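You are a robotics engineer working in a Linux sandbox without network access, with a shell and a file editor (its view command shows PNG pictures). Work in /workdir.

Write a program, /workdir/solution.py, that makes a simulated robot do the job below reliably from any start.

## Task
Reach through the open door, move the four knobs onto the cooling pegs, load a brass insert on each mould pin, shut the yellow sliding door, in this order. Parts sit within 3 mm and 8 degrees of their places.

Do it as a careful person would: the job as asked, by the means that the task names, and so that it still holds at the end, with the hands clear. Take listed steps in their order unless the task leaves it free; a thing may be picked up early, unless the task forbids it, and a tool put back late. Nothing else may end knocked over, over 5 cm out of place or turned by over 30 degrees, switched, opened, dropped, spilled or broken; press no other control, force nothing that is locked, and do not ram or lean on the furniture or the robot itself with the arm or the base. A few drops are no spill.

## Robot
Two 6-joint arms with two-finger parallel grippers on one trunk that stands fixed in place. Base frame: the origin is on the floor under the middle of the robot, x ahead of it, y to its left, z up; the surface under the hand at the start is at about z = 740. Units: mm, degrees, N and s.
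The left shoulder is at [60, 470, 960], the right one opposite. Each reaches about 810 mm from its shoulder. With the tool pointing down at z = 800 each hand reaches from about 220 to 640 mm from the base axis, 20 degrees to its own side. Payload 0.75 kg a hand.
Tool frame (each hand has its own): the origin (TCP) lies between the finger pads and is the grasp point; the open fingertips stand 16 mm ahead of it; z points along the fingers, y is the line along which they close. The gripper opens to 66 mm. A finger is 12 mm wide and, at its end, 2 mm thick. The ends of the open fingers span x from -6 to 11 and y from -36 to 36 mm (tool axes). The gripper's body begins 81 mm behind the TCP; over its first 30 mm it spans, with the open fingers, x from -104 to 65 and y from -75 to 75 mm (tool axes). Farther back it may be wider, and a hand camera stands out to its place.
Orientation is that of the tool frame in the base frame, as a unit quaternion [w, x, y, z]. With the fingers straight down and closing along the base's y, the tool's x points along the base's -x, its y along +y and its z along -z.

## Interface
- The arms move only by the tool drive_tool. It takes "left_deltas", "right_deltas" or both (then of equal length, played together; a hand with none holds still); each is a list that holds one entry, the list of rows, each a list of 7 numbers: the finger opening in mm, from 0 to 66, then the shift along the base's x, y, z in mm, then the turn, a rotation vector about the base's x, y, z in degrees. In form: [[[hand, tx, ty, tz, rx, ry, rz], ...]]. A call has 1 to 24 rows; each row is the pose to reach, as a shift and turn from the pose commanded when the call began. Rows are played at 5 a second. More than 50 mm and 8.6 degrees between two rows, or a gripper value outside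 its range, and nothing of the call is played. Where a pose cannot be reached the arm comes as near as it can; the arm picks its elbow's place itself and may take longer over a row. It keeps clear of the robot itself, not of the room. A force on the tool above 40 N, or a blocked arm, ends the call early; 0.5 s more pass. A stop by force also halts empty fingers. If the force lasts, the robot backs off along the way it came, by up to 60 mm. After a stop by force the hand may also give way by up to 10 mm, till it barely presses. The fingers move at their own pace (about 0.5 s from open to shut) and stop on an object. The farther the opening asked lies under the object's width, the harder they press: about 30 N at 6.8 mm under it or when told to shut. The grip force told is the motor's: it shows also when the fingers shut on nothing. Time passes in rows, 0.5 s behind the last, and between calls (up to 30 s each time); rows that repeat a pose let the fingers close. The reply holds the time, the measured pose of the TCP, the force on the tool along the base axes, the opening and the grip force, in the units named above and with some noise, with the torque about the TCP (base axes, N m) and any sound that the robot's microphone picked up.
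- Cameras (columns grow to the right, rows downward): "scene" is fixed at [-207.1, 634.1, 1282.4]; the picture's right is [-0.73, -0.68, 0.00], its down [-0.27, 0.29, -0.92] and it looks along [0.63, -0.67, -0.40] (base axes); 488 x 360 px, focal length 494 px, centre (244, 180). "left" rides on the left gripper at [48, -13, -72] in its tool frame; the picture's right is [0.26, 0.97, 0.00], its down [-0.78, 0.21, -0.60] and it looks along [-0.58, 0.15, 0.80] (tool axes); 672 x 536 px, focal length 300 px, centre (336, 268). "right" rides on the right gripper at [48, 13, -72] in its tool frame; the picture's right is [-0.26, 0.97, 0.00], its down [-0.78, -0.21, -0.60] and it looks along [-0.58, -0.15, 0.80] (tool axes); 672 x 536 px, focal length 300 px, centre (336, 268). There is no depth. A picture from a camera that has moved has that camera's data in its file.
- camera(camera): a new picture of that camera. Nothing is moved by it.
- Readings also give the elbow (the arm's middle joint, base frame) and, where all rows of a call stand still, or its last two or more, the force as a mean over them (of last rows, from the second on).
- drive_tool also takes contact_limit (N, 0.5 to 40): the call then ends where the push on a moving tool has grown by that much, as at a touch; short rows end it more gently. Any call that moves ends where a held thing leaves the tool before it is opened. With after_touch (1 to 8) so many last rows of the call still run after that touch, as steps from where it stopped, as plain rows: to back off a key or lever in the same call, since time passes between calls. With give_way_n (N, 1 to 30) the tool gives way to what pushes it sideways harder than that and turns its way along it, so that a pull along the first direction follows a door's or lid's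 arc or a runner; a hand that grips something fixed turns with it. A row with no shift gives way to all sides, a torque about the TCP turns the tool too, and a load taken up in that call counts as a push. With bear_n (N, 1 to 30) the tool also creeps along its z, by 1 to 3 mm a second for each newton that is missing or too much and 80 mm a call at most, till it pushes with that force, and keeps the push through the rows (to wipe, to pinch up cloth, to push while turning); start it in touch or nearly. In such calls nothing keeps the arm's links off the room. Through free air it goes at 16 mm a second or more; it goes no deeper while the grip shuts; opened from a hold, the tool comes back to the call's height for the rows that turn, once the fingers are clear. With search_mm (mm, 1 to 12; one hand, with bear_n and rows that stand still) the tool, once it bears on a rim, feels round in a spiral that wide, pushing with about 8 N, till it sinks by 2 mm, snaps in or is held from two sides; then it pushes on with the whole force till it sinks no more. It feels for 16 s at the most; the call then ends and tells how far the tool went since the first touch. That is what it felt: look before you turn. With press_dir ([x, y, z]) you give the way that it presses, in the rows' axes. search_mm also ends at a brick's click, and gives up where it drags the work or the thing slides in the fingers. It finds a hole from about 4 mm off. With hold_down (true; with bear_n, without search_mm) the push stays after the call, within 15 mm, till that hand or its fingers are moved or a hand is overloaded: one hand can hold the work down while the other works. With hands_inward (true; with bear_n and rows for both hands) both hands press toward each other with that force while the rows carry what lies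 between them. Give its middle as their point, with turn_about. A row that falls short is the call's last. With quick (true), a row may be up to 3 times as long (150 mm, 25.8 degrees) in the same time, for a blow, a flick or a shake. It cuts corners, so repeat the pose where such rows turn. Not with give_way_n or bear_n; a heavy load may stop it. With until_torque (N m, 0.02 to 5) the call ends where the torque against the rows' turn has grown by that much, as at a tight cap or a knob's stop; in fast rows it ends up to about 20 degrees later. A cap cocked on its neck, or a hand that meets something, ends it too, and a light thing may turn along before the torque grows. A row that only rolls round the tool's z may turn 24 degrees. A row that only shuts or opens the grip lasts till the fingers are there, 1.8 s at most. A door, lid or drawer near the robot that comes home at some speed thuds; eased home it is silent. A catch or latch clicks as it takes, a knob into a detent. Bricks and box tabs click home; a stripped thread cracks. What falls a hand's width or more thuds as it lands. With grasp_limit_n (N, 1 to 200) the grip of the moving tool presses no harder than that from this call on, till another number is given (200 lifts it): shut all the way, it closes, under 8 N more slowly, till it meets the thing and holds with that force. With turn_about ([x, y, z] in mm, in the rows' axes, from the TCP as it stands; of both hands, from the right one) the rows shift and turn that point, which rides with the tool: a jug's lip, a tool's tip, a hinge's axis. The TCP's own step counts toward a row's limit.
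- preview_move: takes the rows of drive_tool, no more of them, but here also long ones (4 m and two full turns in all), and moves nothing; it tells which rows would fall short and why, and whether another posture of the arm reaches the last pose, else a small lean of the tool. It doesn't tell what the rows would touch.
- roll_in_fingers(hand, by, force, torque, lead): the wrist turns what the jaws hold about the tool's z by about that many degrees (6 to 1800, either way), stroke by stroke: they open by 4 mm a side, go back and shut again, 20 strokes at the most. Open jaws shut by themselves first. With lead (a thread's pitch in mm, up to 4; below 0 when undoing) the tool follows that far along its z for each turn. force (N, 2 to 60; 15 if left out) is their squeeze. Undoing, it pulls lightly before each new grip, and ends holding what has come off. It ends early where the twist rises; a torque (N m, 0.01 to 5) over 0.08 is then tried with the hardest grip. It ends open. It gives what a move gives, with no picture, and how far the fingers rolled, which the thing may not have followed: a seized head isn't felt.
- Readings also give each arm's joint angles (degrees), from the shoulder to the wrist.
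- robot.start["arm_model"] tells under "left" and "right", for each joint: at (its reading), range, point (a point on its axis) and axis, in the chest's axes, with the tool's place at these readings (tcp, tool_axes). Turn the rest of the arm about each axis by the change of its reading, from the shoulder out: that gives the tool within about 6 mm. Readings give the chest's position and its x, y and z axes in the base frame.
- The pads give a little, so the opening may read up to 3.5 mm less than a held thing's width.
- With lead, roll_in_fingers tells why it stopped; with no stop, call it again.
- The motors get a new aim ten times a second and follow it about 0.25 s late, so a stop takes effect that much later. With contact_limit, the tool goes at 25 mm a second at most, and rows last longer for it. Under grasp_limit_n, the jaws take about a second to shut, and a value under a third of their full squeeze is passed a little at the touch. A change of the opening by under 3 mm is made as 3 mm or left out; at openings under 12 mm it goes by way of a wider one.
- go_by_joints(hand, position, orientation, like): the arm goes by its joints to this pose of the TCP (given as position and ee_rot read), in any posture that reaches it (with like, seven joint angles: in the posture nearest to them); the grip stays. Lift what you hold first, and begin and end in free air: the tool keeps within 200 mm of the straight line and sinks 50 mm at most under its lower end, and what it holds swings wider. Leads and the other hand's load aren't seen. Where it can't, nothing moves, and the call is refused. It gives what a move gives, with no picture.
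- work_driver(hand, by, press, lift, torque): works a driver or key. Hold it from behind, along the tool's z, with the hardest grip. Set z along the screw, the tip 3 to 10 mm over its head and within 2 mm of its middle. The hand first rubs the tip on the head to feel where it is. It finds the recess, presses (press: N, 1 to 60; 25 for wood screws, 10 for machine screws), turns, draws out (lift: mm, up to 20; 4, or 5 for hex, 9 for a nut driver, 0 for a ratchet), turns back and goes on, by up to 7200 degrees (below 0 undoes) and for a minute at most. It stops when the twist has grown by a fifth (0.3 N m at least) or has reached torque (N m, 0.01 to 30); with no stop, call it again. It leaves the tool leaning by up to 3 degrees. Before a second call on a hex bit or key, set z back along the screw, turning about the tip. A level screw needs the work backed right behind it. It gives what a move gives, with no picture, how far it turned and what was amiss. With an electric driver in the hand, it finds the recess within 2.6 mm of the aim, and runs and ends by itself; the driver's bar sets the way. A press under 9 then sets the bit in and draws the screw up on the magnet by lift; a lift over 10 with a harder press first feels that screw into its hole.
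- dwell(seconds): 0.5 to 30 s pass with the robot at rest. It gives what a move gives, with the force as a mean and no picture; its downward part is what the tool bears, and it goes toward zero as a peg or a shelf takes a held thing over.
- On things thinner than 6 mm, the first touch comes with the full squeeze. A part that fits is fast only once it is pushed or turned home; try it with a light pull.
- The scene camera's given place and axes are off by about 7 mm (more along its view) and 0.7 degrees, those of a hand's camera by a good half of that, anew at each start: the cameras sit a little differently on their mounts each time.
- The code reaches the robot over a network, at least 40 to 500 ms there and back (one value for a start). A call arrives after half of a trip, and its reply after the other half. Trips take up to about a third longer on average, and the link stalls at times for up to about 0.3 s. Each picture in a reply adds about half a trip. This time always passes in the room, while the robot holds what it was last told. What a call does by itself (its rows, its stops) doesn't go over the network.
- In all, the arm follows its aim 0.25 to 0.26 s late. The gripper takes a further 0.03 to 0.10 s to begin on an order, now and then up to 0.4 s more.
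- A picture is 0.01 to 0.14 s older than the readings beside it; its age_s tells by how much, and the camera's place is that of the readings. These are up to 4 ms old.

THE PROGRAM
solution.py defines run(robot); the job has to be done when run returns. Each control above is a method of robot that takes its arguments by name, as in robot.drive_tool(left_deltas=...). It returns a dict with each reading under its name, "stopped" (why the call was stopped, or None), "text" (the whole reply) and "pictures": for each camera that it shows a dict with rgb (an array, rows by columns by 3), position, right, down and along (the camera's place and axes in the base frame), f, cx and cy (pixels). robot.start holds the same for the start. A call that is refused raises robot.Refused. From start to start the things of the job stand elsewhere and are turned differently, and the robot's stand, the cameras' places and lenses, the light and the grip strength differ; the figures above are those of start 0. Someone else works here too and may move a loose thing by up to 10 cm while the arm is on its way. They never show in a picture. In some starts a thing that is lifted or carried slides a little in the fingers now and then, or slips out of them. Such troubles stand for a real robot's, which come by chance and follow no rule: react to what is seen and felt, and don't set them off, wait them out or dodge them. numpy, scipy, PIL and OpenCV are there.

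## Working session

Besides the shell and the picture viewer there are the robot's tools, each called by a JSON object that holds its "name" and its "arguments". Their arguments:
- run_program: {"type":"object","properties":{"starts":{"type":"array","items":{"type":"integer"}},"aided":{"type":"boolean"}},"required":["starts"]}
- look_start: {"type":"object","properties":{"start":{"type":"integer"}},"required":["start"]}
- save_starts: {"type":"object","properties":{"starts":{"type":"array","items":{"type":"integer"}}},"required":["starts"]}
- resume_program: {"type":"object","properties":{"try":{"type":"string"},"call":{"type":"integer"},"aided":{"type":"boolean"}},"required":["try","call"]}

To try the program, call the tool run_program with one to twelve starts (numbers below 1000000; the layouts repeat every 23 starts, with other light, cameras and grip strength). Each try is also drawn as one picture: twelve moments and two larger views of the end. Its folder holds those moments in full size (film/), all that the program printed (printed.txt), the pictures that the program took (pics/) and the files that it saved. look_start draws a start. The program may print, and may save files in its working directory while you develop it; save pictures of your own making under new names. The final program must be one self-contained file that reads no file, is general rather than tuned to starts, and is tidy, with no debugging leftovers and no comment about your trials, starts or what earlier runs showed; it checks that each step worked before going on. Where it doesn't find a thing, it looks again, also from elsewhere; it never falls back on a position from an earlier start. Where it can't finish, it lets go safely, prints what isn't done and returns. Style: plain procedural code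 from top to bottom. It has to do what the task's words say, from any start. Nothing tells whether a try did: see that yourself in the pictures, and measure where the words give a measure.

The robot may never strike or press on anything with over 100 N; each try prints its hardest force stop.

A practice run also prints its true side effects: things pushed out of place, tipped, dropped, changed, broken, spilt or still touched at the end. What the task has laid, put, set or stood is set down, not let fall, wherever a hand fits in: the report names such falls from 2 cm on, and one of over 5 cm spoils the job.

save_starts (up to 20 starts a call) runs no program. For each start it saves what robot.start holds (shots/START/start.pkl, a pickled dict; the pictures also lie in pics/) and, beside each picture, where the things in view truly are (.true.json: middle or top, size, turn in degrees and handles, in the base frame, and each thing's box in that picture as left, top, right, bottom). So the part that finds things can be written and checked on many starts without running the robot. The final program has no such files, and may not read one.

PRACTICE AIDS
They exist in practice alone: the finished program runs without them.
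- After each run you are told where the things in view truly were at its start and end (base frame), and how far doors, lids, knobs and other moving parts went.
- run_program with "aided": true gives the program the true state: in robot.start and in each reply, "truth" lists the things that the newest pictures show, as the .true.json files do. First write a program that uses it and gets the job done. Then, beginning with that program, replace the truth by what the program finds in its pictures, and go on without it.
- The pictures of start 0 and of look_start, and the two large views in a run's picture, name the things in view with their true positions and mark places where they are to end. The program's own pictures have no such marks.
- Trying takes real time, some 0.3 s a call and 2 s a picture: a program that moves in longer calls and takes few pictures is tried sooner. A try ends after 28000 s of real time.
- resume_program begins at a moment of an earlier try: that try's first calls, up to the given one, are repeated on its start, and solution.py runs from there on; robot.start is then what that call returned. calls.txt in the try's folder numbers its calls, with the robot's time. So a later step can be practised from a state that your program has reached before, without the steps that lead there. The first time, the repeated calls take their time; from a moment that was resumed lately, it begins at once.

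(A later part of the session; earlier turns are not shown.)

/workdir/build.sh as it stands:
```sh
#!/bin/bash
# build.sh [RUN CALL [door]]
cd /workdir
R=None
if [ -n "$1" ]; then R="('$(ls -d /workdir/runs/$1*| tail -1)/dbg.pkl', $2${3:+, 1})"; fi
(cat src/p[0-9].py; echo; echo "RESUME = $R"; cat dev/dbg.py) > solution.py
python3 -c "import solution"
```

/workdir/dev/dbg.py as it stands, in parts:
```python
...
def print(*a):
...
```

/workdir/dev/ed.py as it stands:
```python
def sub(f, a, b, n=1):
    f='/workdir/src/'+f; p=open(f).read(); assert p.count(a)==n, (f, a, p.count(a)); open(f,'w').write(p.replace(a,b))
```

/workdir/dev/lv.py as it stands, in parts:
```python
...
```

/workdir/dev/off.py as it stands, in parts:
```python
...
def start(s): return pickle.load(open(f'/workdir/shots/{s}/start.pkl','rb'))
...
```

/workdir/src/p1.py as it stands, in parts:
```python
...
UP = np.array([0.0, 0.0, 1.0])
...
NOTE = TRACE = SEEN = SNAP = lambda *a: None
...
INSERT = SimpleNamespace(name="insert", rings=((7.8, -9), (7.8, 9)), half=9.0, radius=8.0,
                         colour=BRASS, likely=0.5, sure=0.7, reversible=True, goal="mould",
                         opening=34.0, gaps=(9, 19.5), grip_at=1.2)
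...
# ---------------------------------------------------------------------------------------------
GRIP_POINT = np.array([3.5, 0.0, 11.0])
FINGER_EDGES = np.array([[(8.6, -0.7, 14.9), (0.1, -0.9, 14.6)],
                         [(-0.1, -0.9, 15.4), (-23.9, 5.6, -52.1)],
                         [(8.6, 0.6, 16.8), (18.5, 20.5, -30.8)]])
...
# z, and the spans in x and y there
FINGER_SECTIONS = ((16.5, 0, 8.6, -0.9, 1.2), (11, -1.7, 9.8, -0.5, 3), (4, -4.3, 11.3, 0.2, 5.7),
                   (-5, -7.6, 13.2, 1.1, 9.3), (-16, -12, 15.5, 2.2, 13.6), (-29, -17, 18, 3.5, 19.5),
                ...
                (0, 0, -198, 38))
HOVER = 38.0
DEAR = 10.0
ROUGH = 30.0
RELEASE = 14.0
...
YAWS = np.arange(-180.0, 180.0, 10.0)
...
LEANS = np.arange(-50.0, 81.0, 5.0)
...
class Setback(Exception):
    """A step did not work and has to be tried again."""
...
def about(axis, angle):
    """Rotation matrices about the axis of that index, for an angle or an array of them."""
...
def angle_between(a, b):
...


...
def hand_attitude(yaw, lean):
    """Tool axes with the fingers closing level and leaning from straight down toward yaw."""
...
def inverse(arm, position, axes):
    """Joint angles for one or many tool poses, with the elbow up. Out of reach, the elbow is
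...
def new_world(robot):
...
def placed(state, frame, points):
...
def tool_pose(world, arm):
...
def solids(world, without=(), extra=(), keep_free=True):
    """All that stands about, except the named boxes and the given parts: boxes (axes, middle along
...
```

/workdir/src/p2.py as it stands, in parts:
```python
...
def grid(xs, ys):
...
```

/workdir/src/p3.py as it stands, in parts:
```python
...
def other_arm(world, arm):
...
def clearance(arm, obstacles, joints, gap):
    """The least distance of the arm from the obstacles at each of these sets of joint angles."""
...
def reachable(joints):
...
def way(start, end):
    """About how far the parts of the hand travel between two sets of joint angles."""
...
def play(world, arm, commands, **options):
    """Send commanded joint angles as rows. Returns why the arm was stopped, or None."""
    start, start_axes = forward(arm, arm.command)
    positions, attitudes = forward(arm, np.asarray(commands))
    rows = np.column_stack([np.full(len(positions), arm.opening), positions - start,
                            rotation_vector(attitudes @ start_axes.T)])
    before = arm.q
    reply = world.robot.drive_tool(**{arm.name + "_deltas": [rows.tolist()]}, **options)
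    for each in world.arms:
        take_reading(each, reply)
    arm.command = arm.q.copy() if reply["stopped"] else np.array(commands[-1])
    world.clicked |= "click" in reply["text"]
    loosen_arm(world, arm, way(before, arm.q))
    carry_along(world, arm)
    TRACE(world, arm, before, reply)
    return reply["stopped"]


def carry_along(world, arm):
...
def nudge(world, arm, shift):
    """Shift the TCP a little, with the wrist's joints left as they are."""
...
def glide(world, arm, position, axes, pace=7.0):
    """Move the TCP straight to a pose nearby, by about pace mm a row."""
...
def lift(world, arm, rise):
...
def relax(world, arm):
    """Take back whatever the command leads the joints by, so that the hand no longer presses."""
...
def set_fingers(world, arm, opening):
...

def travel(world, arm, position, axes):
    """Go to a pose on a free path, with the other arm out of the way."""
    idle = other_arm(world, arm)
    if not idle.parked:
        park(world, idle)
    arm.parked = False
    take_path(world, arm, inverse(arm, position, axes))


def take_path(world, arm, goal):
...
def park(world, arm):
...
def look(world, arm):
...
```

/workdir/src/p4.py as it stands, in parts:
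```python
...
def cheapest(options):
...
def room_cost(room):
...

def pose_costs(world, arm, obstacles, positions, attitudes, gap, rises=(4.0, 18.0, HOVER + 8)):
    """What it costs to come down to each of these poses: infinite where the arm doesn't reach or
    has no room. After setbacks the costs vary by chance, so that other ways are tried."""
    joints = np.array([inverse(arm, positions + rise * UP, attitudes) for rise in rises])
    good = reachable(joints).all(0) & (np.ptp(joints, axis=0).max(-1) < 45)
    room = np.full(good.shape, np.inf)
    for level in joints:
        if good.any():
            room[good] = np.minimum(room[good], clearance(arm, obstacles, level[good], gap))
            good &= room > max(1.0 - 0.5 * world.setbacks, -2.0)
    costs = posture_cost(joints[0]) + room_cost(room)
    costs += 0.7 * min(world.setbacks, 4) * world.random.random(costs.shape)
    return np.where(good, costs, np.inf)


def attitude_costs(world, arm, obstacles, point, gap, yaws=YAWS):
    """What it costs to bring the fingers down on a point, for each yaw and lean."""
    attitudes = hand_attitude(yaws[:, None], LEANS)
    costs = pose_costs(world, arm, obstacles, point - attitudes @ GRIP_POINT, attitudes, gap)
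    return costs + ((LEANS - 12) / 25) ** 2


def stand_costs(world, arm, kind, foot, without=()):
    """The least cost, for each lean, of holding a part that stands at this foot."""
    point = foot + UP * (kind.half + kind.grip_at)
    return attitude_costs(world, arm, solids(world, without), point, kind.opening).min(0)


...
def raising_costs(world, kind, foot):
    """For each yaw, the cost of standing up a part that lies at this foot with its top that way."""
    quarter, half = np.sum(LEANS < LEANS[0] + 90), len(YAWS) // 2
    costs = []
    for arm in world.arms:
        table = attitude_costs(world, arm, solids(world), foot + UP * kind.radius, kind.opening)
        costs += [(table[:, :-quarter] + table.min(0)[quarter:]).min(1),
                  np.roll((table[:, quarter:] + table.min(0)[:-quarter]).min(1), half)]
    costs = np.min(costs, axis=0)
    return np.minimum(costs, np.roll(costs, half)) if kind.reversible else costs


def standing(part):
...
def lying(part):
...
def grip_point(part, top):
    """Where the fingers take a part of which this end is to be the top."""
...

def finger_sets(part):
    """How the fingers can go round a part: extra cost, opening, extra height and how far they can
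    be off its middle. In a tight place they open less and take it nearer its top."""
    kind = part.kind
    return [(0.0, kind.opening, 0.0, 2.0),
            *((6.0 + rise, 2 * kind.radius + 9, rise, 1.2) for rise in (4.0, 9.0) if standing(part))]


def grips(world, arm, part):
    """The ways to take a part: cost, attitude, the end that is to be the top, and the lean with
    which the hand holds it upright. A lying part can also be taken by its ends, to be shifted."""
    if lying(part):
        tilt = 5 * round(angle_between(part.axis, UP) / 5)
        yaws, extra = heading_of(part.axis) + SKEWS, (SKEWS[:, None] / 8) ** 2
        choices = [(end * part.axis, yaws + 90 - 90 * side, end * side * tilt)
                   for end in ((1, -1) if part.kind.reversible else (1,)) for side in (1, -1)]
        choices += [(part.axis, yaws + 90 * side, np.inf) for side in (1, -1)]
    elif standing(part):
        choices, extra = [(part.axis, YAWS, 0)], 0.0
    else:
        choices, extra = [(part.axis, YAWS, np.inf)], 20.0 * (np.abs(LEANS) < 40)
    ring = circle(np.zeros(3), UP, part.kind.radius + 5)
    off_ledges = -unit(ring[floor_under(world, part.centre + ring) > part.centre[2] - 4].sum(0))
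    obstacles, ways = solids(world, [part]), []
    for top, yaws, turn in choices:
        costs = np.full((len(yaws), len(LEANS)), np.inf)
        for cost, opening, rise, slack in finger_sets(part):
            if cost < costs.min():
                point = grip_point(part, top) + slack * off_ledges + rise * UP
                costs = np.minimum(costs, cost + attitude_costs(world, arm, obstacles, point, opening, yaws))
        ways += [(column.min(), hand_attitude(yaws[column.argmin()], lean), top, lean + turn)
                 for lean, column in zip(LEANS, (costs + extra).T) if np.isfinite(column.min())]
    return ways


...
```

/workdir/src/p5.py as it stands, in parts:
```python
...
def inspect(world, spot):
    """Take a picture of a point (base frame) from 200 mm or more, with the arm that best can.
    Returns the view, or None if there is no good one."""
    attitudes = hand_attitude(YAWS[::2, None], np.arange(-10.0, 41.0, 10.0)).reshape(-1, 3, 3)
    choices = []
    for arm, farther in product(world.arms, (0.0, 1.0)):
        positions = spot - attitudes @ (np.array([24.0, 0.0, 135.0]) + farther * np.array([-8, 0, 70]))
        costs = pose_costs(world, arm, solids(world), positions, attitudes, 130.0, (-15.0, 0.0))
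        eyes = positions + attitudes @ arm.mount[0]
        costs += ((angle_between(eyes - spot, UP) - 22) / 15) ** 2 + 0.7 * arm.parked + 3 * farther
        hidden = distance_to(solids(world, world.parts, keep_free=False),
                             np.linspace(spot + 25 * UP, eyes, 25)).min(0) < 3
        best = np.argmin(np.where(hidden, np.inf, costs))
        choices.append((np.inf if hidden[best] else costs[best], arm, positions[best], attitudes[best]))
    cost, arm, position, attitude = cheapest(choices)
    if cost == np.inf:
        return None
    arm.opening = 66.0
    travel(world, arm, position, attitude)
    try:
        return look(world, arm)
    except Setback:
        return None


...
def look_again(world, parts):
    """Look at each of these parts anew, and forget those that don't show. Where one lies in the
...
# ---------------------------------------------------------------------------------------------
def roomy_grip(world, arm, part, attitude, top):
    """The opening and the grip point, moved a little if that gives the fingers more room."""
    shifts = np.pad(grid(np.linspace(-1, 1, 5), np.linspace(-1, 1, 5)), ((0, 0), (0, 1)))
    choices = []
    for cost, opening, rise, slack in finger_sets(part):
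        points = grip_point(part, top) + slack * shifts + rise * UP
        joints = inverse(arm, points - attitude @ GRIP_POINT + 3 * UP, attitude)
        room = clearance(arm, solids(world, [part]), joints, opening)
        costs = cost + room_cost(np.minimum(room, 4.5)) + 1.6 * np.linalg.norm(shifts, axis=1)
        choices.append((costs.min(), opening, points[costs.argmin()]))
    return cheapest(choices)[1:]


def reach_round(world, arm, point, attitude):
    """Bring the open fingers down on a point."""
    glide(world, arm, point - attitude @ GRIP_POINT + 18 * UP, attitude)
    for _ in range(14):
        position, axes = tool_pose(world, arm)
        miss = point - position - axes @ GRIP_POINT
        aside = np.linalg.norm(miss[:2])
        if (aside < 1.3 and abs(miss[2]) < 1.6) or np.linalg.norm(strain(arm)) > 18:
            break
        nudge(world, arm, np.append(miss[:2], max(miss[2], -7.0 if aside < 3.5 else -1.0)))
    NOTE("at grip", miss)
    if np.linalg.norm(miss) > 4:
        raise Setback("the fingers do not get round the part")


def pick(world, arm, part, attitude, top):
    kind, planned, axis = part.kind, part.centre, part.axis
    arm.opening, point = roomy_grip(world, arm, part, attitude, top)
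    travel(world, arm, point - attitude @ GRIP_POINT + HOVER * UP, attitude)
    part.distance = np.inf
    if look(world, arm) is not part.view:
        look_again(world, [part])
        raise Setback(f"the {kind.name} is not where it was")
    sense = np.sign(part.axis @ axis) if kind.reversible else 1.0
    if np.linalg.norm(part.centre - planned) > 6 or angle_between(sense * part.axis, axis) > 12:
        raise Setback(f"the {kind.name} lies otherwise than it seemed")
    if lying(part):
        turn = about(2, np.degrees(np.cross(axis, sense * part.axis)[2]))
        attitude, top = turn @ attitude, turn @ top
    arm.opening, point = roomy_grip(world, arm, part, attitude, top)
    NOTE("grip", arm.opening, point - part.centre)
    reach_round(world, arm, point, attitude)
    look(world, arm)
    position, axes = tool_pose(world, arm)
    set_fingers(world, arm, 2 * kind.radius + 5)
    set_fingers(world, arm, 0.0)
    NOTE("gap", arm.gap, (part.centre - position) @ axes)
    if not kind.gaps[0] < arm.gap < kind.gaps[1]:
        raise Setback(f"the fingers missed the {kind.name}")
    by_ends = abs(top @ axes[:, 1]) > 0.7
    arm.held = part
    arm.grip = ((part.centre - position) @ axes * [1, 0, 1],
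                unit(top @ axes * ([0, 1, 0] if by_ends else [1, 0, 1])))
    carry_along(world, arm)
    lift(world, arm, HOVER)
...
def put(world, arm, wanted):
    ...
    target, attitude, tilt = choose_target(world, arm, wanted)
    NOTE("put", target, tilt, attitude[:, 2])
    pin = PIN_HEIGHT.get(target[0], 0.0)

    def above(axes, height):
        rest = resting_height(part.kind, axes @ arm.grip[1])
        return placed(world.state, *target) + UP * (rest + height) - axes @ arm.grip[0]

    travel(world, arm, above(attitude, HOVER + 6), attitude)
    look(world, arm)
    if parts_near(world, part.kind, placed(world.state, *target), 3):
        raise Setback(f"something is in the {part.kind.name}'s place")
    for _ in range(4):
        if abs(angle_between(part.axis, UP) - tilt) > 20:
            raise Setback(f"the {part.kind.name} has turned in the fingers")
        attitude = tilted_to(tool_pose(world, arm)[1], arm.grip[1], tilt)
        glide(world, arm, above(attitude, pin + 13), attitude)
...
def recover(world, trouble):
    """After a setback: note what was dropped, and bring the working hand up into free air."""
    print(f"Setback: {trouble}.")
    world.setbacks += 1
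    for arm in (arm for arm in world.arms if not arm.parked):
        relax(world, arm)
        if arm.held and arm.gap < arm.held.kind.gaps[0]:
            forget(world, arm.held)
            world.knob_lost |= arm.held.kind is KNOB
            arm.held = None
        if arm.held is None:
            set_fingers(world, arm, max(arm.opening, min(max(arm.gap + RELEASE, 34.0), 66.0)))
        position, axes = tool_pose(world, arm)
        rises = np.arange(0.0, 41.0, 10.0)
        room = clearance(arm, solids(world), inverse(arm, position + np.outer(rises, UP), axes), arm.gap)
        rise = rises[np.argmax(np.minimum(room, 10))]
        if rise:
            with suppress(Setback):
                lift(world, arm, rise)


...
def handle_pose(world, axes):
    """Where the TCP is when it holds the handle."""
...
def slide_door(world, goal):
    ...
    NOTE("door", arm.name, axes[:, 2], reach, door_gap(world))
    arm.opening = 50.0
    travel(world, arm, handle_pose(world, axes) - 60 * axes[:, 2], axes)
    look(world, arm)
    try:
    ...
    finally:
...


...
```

```bash
cd /workdir/dev; cat sv.py; python3 sv.py 20:5 71 72 73 76
```

```text
# show views of a run with fits:  sv.py RUN v1 v2 ... [-c crop] 
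import sys,glob,pickle,numpy as np,cv2
from geo import sheet,draw
np.set_printoptions(precision=1,suppress=True,linewidth=170)
def load(run):
    r,_,s=str(run).partition(':'); d=sorted(glob.glob(f'/workdir/runs/{int(r):03d}_'+(f'start{s}' if s else '*')))[-1]; return pickle.load(open(d+'/dbg.pkl','rb'))
def pic(v,s=1,marks=True,which=None):
    raw=cv2.imdecode(v['jpg'],1)
    im=cv2.resize(np.clip(255*(raw/255)**.8,0,255).astype(np.uint8),None,fx=s,fy=s,interpolation=cv2.INTER_CUBIC)
    if marks:
        px,ed,fo,no=v['debug']; ok=fo&(abs(((px-ed)*no).sum(1))<1.5)
        for p,o in zip(px*s,ok): cv2.circle(im,(int(p[0]),int(p[1])),1,(0,255,0) if o else (255,0,0),-1)
        for w,k,g,c,a,sc,sh,(px,ed,fo,no) in v['fits']:
            if w=='find' and sc<0.45: continue
            for p,o in zip(px*s,fo): cv2.circle(im,(int(p[0]),int(p[1])),1,(255,0,255) if o else (0,200,255),-1)
    return im
if __name__=='__main__':
    D=load(sys.argv[1]); a=sys.argv[2:]; marks='-n' not in a; a=[x for x in a if x!='-n']
    ids=[int(x) for x in a]
    for i in ids:
        v=D['views'][i]; print(i,'call',v['call'],v['arm'],'gap',v['gap'],'state',v['state'][12*(v['arm']=='right'):][:12],v['state'][24:])
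        for w,k,g,c,ax,sc,sh,_ in v['fits']:
            if w!='find' or sc>0.45: print('    ',w,k,g,'->',c,np.round(ax,2).tolist(),'%.2f %.2f'%(sc,sh))
        if v['truth']:
            for t in v['truth']: print('      T',t.get('name'),t.get('centre'),t.get('tilt'),t.get('yaw')) if isinstance(t,dict) else print(t)
    n=len(ids); sheet([pic(D['views'][i],marks=marks) for i in ids],'sv.png',cols=2 if n<=4 else 3,scale=1 if n<=6 else .75)
71 call 312 left gap 65.8 state [ 1.1  0.4 -0.8 -3.1  1.  -3.2  1.3 -4.  -3.8 -0.   0.   0.2] [ 523.1 -111.2   -0.2   -0.5    0.8    0.    -0.1   -0.4   -0.    -0.6   -0.5   -0.1    0.3 -366.2   -0.1]
     find insert [467.9 109.  749. ] -> [466.9 111.9 749. ] [0.0, 0.0, 1.0] 1.30 1.00
72 call 314 left gap 24.7 state [ 0.8  0.2 -0.6 -3.4  0.7 -3.2  1.3 -4.1 -3.8 -0.   0.   0.2] [ 523.1 -111.2   -0.2   -0.5    0.8    0.    -0.1   -0.3   -0.    -0.8   -0.3   -0.1    0.4 -366.7   -0.1]
     check insert [466.9 111.9 749. ] -> [467.  113.9 749. ] [-0.0, -0.0, 1.0] 1.26 1.00
73 call 333 left gap 25.2 state [ 0.8  0.2 -0.7 -3.3  0.7 -3.1  1.3 -4.  -3.8 -0.   0.   0.2] [ 523.1 -111.2   -0.2   -0.4    0.8    0.    -0.1   -0.2   -0.    -0.8   -0.2   -0.1    0.4 -366.4   -0.1]
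     check insert [467.  113.9 749. ] -> [467.3 113.4 749. ] [-0.0, -0.0, 1.0] 1.33 1.00
76 call 364 left gap 24.4 state [ 0.8  0.2 -0.8 -3.4  0.8 -2.9  1.3 -4.  -3.8 -0.   0.   0.2] [ 523.  -111.2   -0.2   -0.5    0.8    0.    -0.1   -0.2   -0.    -1.1    0.1   -0.1    0.3 -365.6   -0.1]
     check insert [467.3 113.6 749. ] -> [467.5 113.6 749. ] [-0.01, -0.0, 1.0] 1.31 1.00
```

View /workdir/pics/sv.png

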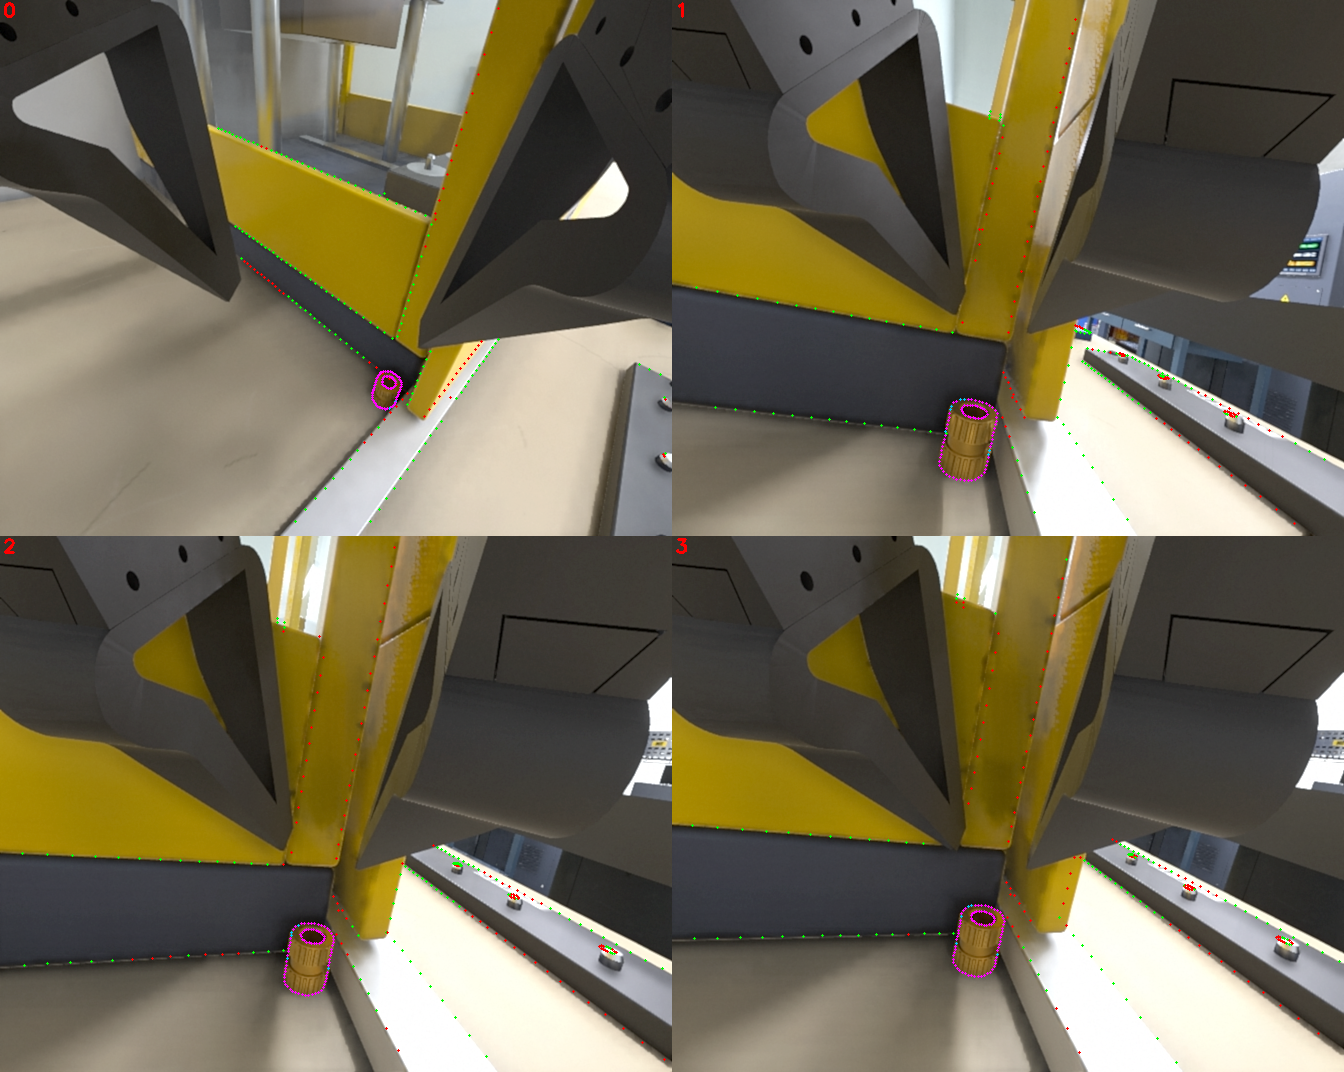

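```bash
cd /workdir/dev; cat off.py | head -20; python3 - <<'E'
from ed import sub
sub('p1.py','''FINGER_SECTIONS = ((16.5, 0, 8.6, -0.9, 1.2), (11, -1.7, 9.8, -0.5, 3), (4, -4.3, 11.3, 0.2, 5.7),''','''FINGER_SECTIONS = ((16.3, -6, 8.6, -0.4, 1.8), (11, -6, 9.8, -0.3, 3), (4, -6, 11.3, 0.2, 5.7),''')
E
cd ..; ./build.sh; cd dev; cat > t48.py <<'E'
from lv import *
w=new_world(SimpleNamespace(start=start(5)))
for org,p in (((525,-110),(-57,223.4)),((475,-60),(-50,222.4)),((475,-10),(-40,220.4)),((475,-10),(-3,223.4))):
  for gap in (30,22):
    w.state[24:26]=org; w.state[37]=gap-395
    part=SimpleNamespace(kind=INSERT,centre=placed(w.state,'machine',(*p,749)),axis=UP,doubt=0); w.parts=[part]
    for up,op in ((5,25),(5,22),(10,25),(10,22)):
      out=[]
      for levels in (((0,0),(0,18),(0,40)),((0,0),(8,14),(20,40))):
        best=(-9,)
        yaws=np.arange(-150,-69,5.);leans=np.arange(20,71,5.)
        att=hand_attitude(yaws[:,None],leans); head=about(2,yaws[:,None]+0*leans)[...,0]; side=about(2,yaws[:,None]+0*leans)[...,1]
        for back,sd in product((0,1.5,3),(-1.5,0,1.5)):
          arm=w.arms[0]; pos=part.centre+up*UP-att@GRIP_POINT-back*head+sd*side
          J=np.array([inverse(arm,pos+r*UP-b*head,att) for b,r in levels]); good=reachable(J).all(0)
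          room=np.full(good.shape,-99.); room[good]=np.min([clearance(arm,solids(w),j[good],op) for j in J],0)
          a,b=np.unravel_index(room.argmax(),room.shape); best=max(best,(room.max(),yaws[a],leans[b],back,sd))
        out.append('%5.1f y%4.0f l%3.0f back %.1f side %4.1f'%best)
      print(p,gap,'up',up,'op',op,' | '.join(out))
E
python3 t48.py
```

```text
import sys,pickle,time,json,glob
import numpy as np
from geo import sheet,draw,pics,Image,cv2
from types import SimpleNamespace
for f in sorted(glob.glob('/workdir/src/p[0-9].py')): exec(compile(open(f).read(),f,'exec'))
np.set_printoptions(precision=2,suppress=True,linewidth=170)
def start(s): return pickle.load(open(f'/workdir/shots/{s}/start.pkl','rb'))
def truth(s):
    th={}
    for c in ['scene','left','right']:
        for t in json.load(open(f'/workdir/shots/{s}/pics/000_{c}.true.json'))['things']: th[(t['name'],tuple(t['centre']))]=t
    return list(th.values())
def show(view,s=1):
    im=cv2.resize(np.clip(255*(view.rgb/255)**.75,0,255).astype(np.uint8),None,fx=s,fy=s,interpolation=cv2.INTER_CUBIC)
    if hasattr(view,'free'):
        cs,_=cv2.findContours(view.free,cv2.RETR_LIST,cv2.CHAIN_APPROX_NONE)
        for c in cs: draw(im,c[::3,0]+.5,(0,200,255),s)
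    if hasattr(view,'debug'):
        px,ed,fo,no=view.debug[:4]; ok=fo&(abs(((px-ed)*no).sum(1))<1.5)
        for p,o in zip(px*s,ok): cv2.circle(im,(int(p[0]),int(p[1])),1,(0,255,0) if o else (255,0,0),-1)
(-57, 223.4) 30 up 5 op 25  -0.2 y-125 l 55 back 3.0 side  1.5 |  -0.0 y-125 l 45 back 3.0 side  1.5
(-57, 223.4) 30 up 5 op 22   0.6 y-115 l 45 back 3.0 side  1.5 |   1.1 y-125 l 50 back 3.0 side  1.5
(-57, 223.4) 30 up 10 op 25   0.7 y-110 l 45 back 3.0 side  1.5 |   1.5 y-120 l 55 back 3.0 side  1.5
(-57, 223.4) 30 up 10 op 22   1.5 y-105 l 45 back 3.0 side  1.5 |   2.2 y-125 l 55 back 3.0 side  0.0
(-57, 223.4) 22 up 5 op 25  -0.2 y-125 l 55 back 3.0 side  1.5 |  -0.0 y-125 l 45 back 3.0 side  1.5
(-57, 223.4) 22 up 5 op 22   0.6 y-115 l 45 back 3.0 side  1.5 |   1.1 y-125 l 50 back 3.0 side  1.5
(-57, 223.4) 22 up 10 op 25   0.7 y-110 l 45 back 3.0 side  1.5 |   1.5 y-120 l 55 back 3.0 side  1.5
(-57, 223.4) 22 up 10 op 22   1.5 y-105 l 45 back 3.0 side  1.5 |   2.2 y-125 l 55 back 3.0 side  0.0
(-50, 222.4) 30 up 5 op 25   2.8 y -95 l 45 back 3.0 side  1.5 |   3.5 y-105 l 50 back 3.0 side  0.0
(-50, 222.4) 30 up 5 op 22   2.8 y-100 l 50 back 3.0 side  0.0 |   2.8 y-100 l 50 back 3.0 side  0.0
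(-50, 222.4) 30 up 10 op 25   3.5 y -95 l 45 back 3.0 side  0.0 |   4.5 y-100 l 45 back 3.0 side  0.0
(-50, 222.4) 30 up 10 op 22   3.0 y -95 l 45 back 3.0 side  0.0 |   3.0 y-100 l 45 back 3.0 side  0.0
(-50, 222.4) 22 up 5 op 25   2.8 y -95 l 45 back 3.0 side  1.5 |   3.5 y-105 l 50 back 3.0 side  0.0
(-50, 222.4) 22 up 5 op 22   2.8 y-100 l 50 back 3.0 side  0.0 |   2.8 y-100 l 50 back 3.0 side  0.0
(-50, 222.4) 22 up 10 op 25   3.7 y -95 l 45 back 3.0 side  0.0 |   4.5 y-100 l 45 back 3.0 side  0.0
(-50, 222.4) 22 up 10 op 22   3.0 y -90 l 45 back 3.0 side  0.0 |   3.0 y -90 l 45 back 3.0 side  0.0
(-40, 220.4) 30 up 5 op 25   3.2 y -90 l 50 back 3.0 side  0.0 |   4.3 y -90 l 50 back 3.0 side  0.0
(-40, 220.4) 30 up 5 op 22   2.8 y -90 l 50 back 3.0 side  0.0 |   2.8 y -90 l 50 back 3.0 side  0.0
(-40, 220.4) 30 up 10 op 25   3.2 y -90 l 50 back 3.0 side  0.0 |   4.5 y -90 l 45 back 3.0 side  0.0
(-40, 220.4) 30 up 10 op 22   3.0 y -90 l 50 back 3.0 side  0.0 |   3.0 y -90 l 45 back 3.0 side  0.0
(-40, 220.4) 22 up 5 op 25   3.2 y -90 l 50 back 3.0 side  0.0 |   4.3 y -90 l 50 back 3.0 side  0.0
(-40, 220.4) 22 up 5 op 22   2.8 y -90 l 50 back 3.0 side  0.0 |   2.8 y -90 l 50 back 3.0 side  0.0
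(-40, 220.4) 22 up 10 op 25   3.2 y -90 l 50 back 3.0 side  0.0 |   4.5 y -90 l 45 back 3.0 side  0.0
(-40, 220.4) 22 up 10 op 22   3.0 y -90 l 50 back 3.0 side  0.0 |   3.0 y -90 l 45 back 3.0 side  0.0
(-3, 223.4) 30 up 5 op 25   4.3 y -90 l 50 back 3.0 side  0.0 |   4.3 y -90 l 50 back 3.0 side  0.0
(-3, 223.4) 30 up 5 op 22   2.8 y -90 l 50 back 3.0 side  0.0 |   2.8 y -90 l 50 back 3.0 side  0.0
(-3, 223.4) 30 up 10 op 25   4.5 y -90 l 45 back 3.0 side  0.0 |   4.5 y -90 l 45 back 3.0 side  0.0
(-3, 223.4) 30 up 10 op 22   3.0 y -90 l 45 back 3.0 side  0.0 |   3.0 y -90 l 45 back 3.0 side  0.0
(-3, 223.4) 22 up 5 op 25   4.3 y -90 l 50 back 3.0 side  0.0 |   4.3 y -90 l 50 back 3.0 side  0.0
(-3, 223.4) 22 up 5 op 22   2.8 y -90 l 50 back 3.0 side  0.0 |   2.8 y -90 l 50 back 3.0 side  0.0
(-3, 223.4) 22 up 10 op 25   4.5 y -90 l 45 back 3.0 side  0.0 |   4.5 y -90 l 45 back 3.0 side  0.0
(-3, 223.4) 22 up 10 op 22   3.0 y -90 l 45 back 3.0 side  0.0 |   3.0 y -90 l 45 back 3.0 side  0.0
```

```bash
cd /workdir/dev; python3 - <<'E'
from ed import sub
# finger sets
sub('p1.py','''GRIP_POINT = np.array([3.5, 0.0, 11.0])
''','''GRIP_POINT = np.array([3.5, 0.0, 11.0])
TIP_POINT = np.array([1.5, 0.0, 13.3])
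''')
sub('p1.py','''HOVER = 38.0
''','''HOVER = 38.0
SLANT = 0.7
''')
sub('p4.py','''def pose_costs(world, arm, obstacles, positions, attitudes, gap, rises=(4.0, 18.0, HOVER + 8)):
    """What it costs to come down to each of these poses: infinite where the arm doesn't reach or
    has no room. After setbacks the costs vary by chance, so that other ways are tried."""
    joints = np.array([inverse(arm, positions + rise * UP, attitudes) for rise in rises])
''','''def way_out(attitudes, slant):
    """How the hand moves for each mm that it rises from a grip: with a slant, it also draws back."""
    return UP - slant * attitudes[..., 2] * [1, 1, 0]


def pose_costs(world, arm, obstacles, positions, attitudes, gap, rises=RISES, slant=0.0):
    """What it costs to come down to each of these poses: infinite where the arm doesn't reach or
    has no room. After setbacks the costs vary by chance, so that other ways are tried."""
    joints = np.array([inverse(arm, positions + rise * way_out(attitudes, slant), attitudes) for rise in rises])
''')
sub('p1.py','''SLANT = 0.7
''','''RISES = (4.0, 18.0, HOVER + 8)
SLANT = 0.7
''')
sub('p4.py','''def attitude_costs(world, arm, obstacles, point, gap, yaws=YAWS):
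    """What it costs to bring the fingers down on a point, for each yaw and lean."""
    attitudes = hand_attitude(yaws[:, None], LEANS)
    costs = pose_costs(world, arm, obstacles, point - attitudes @ GRIP_POINT, attitudes, gap)
    return costs + ((LEANS - 12) / 25) ** 2
''','''def plain_fingers(kind):
    """How the fingers go round a part: the extra cost of that, their opening, the point between
    them and the extra height at which they take it, and the way in."""
    return SimpleNamespace(cost=0.0, opening=kind.opening, pad=GRIP_POINT, rise=0.0, slack=2.0,
                           rises=RISES, slant=0.0)


def finger_sets(part):
    """The ways for the fingers to go round a part. In a tight place they open less, come in at a
    slant and take it near its top with their very tips."""
    return [plain_fingers(part.kind),
            *(SimpleNamespace(cost=6.0 + rise, opening=2 * part.kind.radius + 7, pad=TIP_POINT, rise=rise,
                              slack=1.0, rises=(1.5, *RISES[1:]), slant=SLANT)
              for rise in (3.5, 7.0) if standing(part))]


def attitude_costs(world, arm, obstacles, point, fingers, yaws=YAWS):
    """What it costs to bring the fingers down on a point, for each yaw and lean."""
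    attitudes = hand_attitude(yaws[:, None], LEANS)
    costs = pose_costs(world, arm, obstacles, point + fingers.rise * UP - attitudes @ fingers.pad,
                       attitudes, fingers.opening, fingers.rises, fingers.slant)
    return costs + fingers.cost + ((LEANS - 12) / 25) ** 2
''')
sub('p4.py','solids(world, without), point, kind.opening).min(0)','solids(world, without), point, plain_fingers(kind)).min(0)')
sub('p4.py','foot + UP * kind.radius, kind.opening)','foot + UP * kind.radius, plain_fingers(kind))')
sub('p4.py','''def finger_sets(part):
    """How the fingers can go round a part: extra cost, opening, extra height and how far they can
    be off its middle. In a tight place they open less and take it nearer its top."""
    kind = part.kind
    return [(0.0, kind.opening, 0.0, 2.0),
            *((6.0 + rise, 2 * kind.radius + 9, rise, 1.2) for rise in (4.0, 9.0) if standing(part))]


''','')
sub('p4.py','''        for cost, opening, rise, slack in finger_sets(part):
            if cost < costs.min():
                point = grip_point(part, top) + slack * off_ledges + rise * UP
                costs = np.minimum(costs, cost + attitude_costs(world, arm, obstacles, point, opening, yaws))
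''','''        for fingers in finger_sets(part):
            if fingers.cost < costs.min():
                point = grip_point(part, top) + fingers.slack * off_ledges
                costs = np.minimum(costs, attitude_costs(world, arm, obstacles, point, fingers, yaws))
''')
p=open('/workdir/src/p5.py').read()
a=p.index('def roomy_grip'); b=p.index('    NOTE("gap", arm.gap')
p=p[:a]+'''def roomy_grip(world, arm, part, attitude, top):
    """The set of the fingers and the grip point, moved a little if that gives them more room."""
    shifts = np.pad(grid(np.linspace(-1, 1, 5), np.linspace(-1, 1, 5)), ((0, 0), (0, 1)))
    choices = []
    for fingers in finger_sets(part):
        points = grip_point(part, top) + fingers.slack * shifts + fingers.rise * UP
        lowest = points - attitude @ fingers.pad + (fingers.rises[0] - 1) * UP
        room = clearance(arm, solids(world, [part]), inverse(arm, lowest, attitude), fingers.opening)
        costs = fingers.cost + room_cost(np.minimum(room, 4.5)) + 1.6 * np.linalg.norm(shifts, axis=1)
        choices.append((costs.min(), fingers, points[costs.argmin()]))
    return cheapest(choices)[1:]


def reach_round(world, arm, point, fingers, allowed):
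    """Bring the open fingers down to a point or till they bear on something, which may keep them
    off it by as much as allowed."""
    def remaining():
        position, axes = tool_pose(world, arm)
        return point - position - axes @ fingers.pad

    out = way_out(tool_pose(world, arm)[1], fingers.slant)
    for _ in range(14):
        miss = remaining()
        aside = miss - miss[2] * out
        if np.linalg.norm(aside) < 1.3 and abs(miss[2]) < 1.6:
            break
        nudge(world, arm, aside + out * max(miss[2], -7.0 if np.linalg.norm(aside) < 3.5 else -1.0))
        if np.linalg.norm(remaining() - miss) < 0.6 and np.linalg.norm(arm.force) > 15:
            relax(world, arm)
            break
    NOTE("at grip", remaining(), arm.force)
    if np.linalg.norm(remaining()) > allowed:
        raise Setback("the fingers do not get round the part")


def pick(world, arm, part, attitude, top):
    kind, planned, axis = part.kind, part.centre, part.axis

    def over(height):
        return point - attitude @ fingers.pad + height * way_out(attitude, fingers.slant)

    fingers, point = roomy_grip(world, arm, part, attitude, top)
    travel(world, arm, over(HOVER), attitude, fingers.opening)
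    part.distance = np.inf
    if look(world, arm) is not part.view:
        look_again(world, [part])
        raise Setback(f"the {kind.name} is not where it was")
    sense = np.sign(part.axis @ axis) if kind.reversible else 1.0
    if np.linalg.norm(part.centre - planned) > 6 or angle_between(sense * part.axis, axis) > 12:
        raise Setback(f"the {kind.name} lies otherwise than it seemed")
    if lying(part):
        turn = about(2, np.degrees(np.cross(axis, sense * part.axis)[2]))
        attitude, top = turn @ attitude, turn @ top
    fingers, point = roomy_grip(world, arm, part, attitude, top)
    NOTE("grip", fingers.opening, point - part.centre)
    arm.opening = fingers.opening
    glide(world, arm, over(18.0), attitude)
    reach_round(world, arm, point, fingers, 7.0)
    look(world, arm)
    set_fingers(world, arm, 2 * kind.radius + 4)
    reach_round(world, arm, point, fingers, 4.0)
    position, axes = tool_pose(world, arm)
    set_fingers(world, arm, 0.0)
'''+p[b:]
open('/workdir/src/p5.py','w').write(p)
sub('p5.py','''    carry_along(world, arm)
    lift(world, arm, HOVER)
''','''    carry_along(world, arm)
    glide(world, arm, position + HOVER * way_out(axes, fingers.slant), axes)
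''')
sub('p5.py','''    arm.opening = 66.0
    travel(world, arm, position, attitude)
''','''    travel(world, arm, position, attitude, 66.0)
''')
sub('p5.py','''    travel(world, arm, above(attitude, HOVER + 6), attitude)''','''    travel(world, arm, above(attitude, HOVER + 6), attitude, 0.0)''')
sub('p5.py','''    arm.opening = 50.0
    travel(world, arm, handle_pose(world, axes) - 60 * axes[:, 2], axes)''','''    travel(world, arm, handle_pose(world, axes) - 60 * axes[:, 2], axes, 50.0)''')
sub('p3.py','''def travel(world, arm, position, axes):
    """Go to a pose on a free path, with the other arm out of the way."""
    idle = other_arm(world, arm)
    if not idle.parked:
        park(world, idle)
    arm.parked = False
    take_path(world, arm, inverse(arm, position, axes))
''','''def travel(world, arm, position, axes, opening):
    """Go to a pose on a free path, with the other arm out of the way. The fingers close to this
    opening on the way, or open to it there."""
    idle = other_arm(world, arm)
    if not idle.parked:
        park(world, idle)
    arm.parked, arm.opening = False, min(arm.opening, opening)
    take_path(world, arm, inverse(arm, position, axes))
    if arm.opening < opening:
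        set_fingers(world, arm, opening)
''')
sub('p5.py','''        if arm.held is None:
            set_fingers(world, arm, max(arm.opening, min(max(arm.gap + RELEASE, 34.0), 66.0)))
        position, axes = tool_pose(world, arm)
        rises = np.arange(0.0, 41.0, 10.0)
        room = clearance(arm, solids(world), inverse(arm, position + np.outer(rises, UP), axes), arm.gap)
        rise = rises[np.argmax(np.minimum(room, 10))]
        if rise:
            with suppress(Setback):
                lift(world, arm, rise)
''','''        if arm.held is None and arm.opening < arm.gap + 1:
            set_fingers(world, arm, max(arm.opening, np.clip(arm.gap + RELEASE * (arm.opening == 0), 20.0, 66.0)))
        position, axes = tool_pose(world, arm)
        ends = np.array([position + rise * way_out(axes, slant) for slant in ((0.0,) if arm.held else (0.0, SLANT))
                         for rise in range(0, 41, 10)])
        best = np.argmax(np.minimum(clearance(arm, solids(world), inverse(arm, ends, axes), arm.gap), 10))
        if best:
            with suppress(Setback):
                glide(world, arm, ends[best], axes)
''')
sub('p5.py','''        if arm.held is None and arm.opening < arm.gap + 1:
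            set_fingers(world, arm, max(arm.opening, np.clip(arm.gap + RELEASE * (arm.opening == 0), 20.0, 66.0)))
''','''        if arm.held is None and arm.opening == 0:
            set_fingers(world, arm, np.clip(arm.gap + RELEASE, 20.0, 66.0))
''')
E
grep -n "GRIP_POINT\|kind.opening" ../src/*.py *.py | grep -v "^t[0-9]*.py" | cut -c1-170; cat t23.py
```

```text
../src/p1.py:109:GRIP_POINT = np.array([3.5, 0.0, 11.0])
../src/p4.py:41:    return SimpleNamespace(cost=0.0, opening=kind.opening, pad=GRIP_POINT, rise=0.0, slack=2.0,
from off import *
def true_world(s):
    w=new_world(SimpleNamespace(start=start(s))); th=truth(s)+[t for t in truth(s+23) if s+23<40] if s+23<40 else truth(s)
    th=list({(t['name'],tuple(np.round(np.array(t['centre'])/5))):t for t in th}.values())
    d=[t for t in th if 'door' in t['name']][0]['centre']; w.state[24:26]=d[0]+81,d[1]-383.4
    for t in th:
        if 'door' in t['name'] or 'leaf' in t['name']: continue
        if any(np.linalg.norm(p.centre-t['centre'])<5 for p in w.parts): continue
        ax=UP
        if 45<t.get('tilt',0)<135: ax=about(2,t['yaw'])[:,0]
        w.parts.append(SimpleNamespace(kind=KNOB if 'knob' in t['name'] else INSERT,axis=ax,centre=np.array(t['centre'],float),t=t))
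    return w
def yl(a): return round(np.degrees(np.arctan2(-a[0,1],a[1,1]))),round(np.degrees(np.arctan2(-a[2,0],-a[2,2])))
def goto(w,arm,pos,att,what):
    t=time.time(); other=other_arm(w,arm)
    other.q=inverse(other,other.shoulder+[150,60*other.side,20],hand_attitude(20*other.side,0)); other.parked=True; arm.parked=False
    g=inverse(arm,pos,att)
    LOG.clear()
    try: p=find_path(w,arm,g); pp=np.vstack([arm.q,p]); s='%d/%d(%d)m%s'%(len(p),way(pp[:-1],pp[1:]).sum(),way(arm.q,g),[int(l[1]) for l in LOG])
    except Setback: s='NOPATH'
    arm.q=g; return '%s %s %.1fs'%(what,s,time.time()-t)
def play_out(w,kinds=(KNOB,INSERT)):
    o=np.array([*w.state[24:26],0])
    for a in w.arms: a.q=inverse(a,a.shoulder+[150,60*a.side,20],hand_attitude(20*a.side,0)); a.parked=True
    for kind in kinds:
        w.turn_of=kind
        for i in range(12):
            if not loose_parts(w,kind): break
            t=time.time(); job=next_job(w,kind); t=time.time()-t
            if job[0]==np.inf: print('   FAIL',[p.centre-o for p in loose_parts(w,kind)]); return False
            c,arm,part,att,top,target=job; arm.gap=arm.opening=part.kind.opening
            pos=grip_point(part,top)-att@GRIP_POINT; s1=goto(w,arm,pos+HOVER*UP,att,'go'); q=arm.q.copy(); was=part.centre-o
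            arm.held=part; arm.gap=2*part.kind.radius-2; arm.opening=0
            arm.grip=((part.centre-pos)@att*[1,0,1],unit(top@att*([0,1,0] if abs(top@att[:,1])>.7 else [1,0,1])))
            try: tg,att2,tilt=choose_target(w,arm,target)
            except Setback as e: print('   FAIL',e); return False
            part.axis=att2@arm.grip[1]; part.centre=placed(w.state,*tg)+UP*resting_height(part.kind,part.axis)
            s2=goto(w,arm,part.centre+(HOVER+6)*UP-att2@arm.grip[0],att2,'carry'); arm.held=None
            w.detours=0 if tg[0]!='machine' else w.detours+1
            print('  %-6s %-5s'%(part.kind.name,arm.name),was.round().astype(int),yl(att),q[3:].round().astype(int),'->',tg[0],tg[1][:2],round(tilt),yl(att2),arm.q[2:].round().astype(int),'cost %.1f %.1fs'%(c,t),s1,s2,'' if tg==target else 'CHANGED')
    return True
if __name__=='__main__':
  for s in range(int(sys.argv[1]),int(sys.argv[2])):
    w=true_world(s); print('==',s,w.state[24:26],len(w.parts),flush=True); play_out(w)
```

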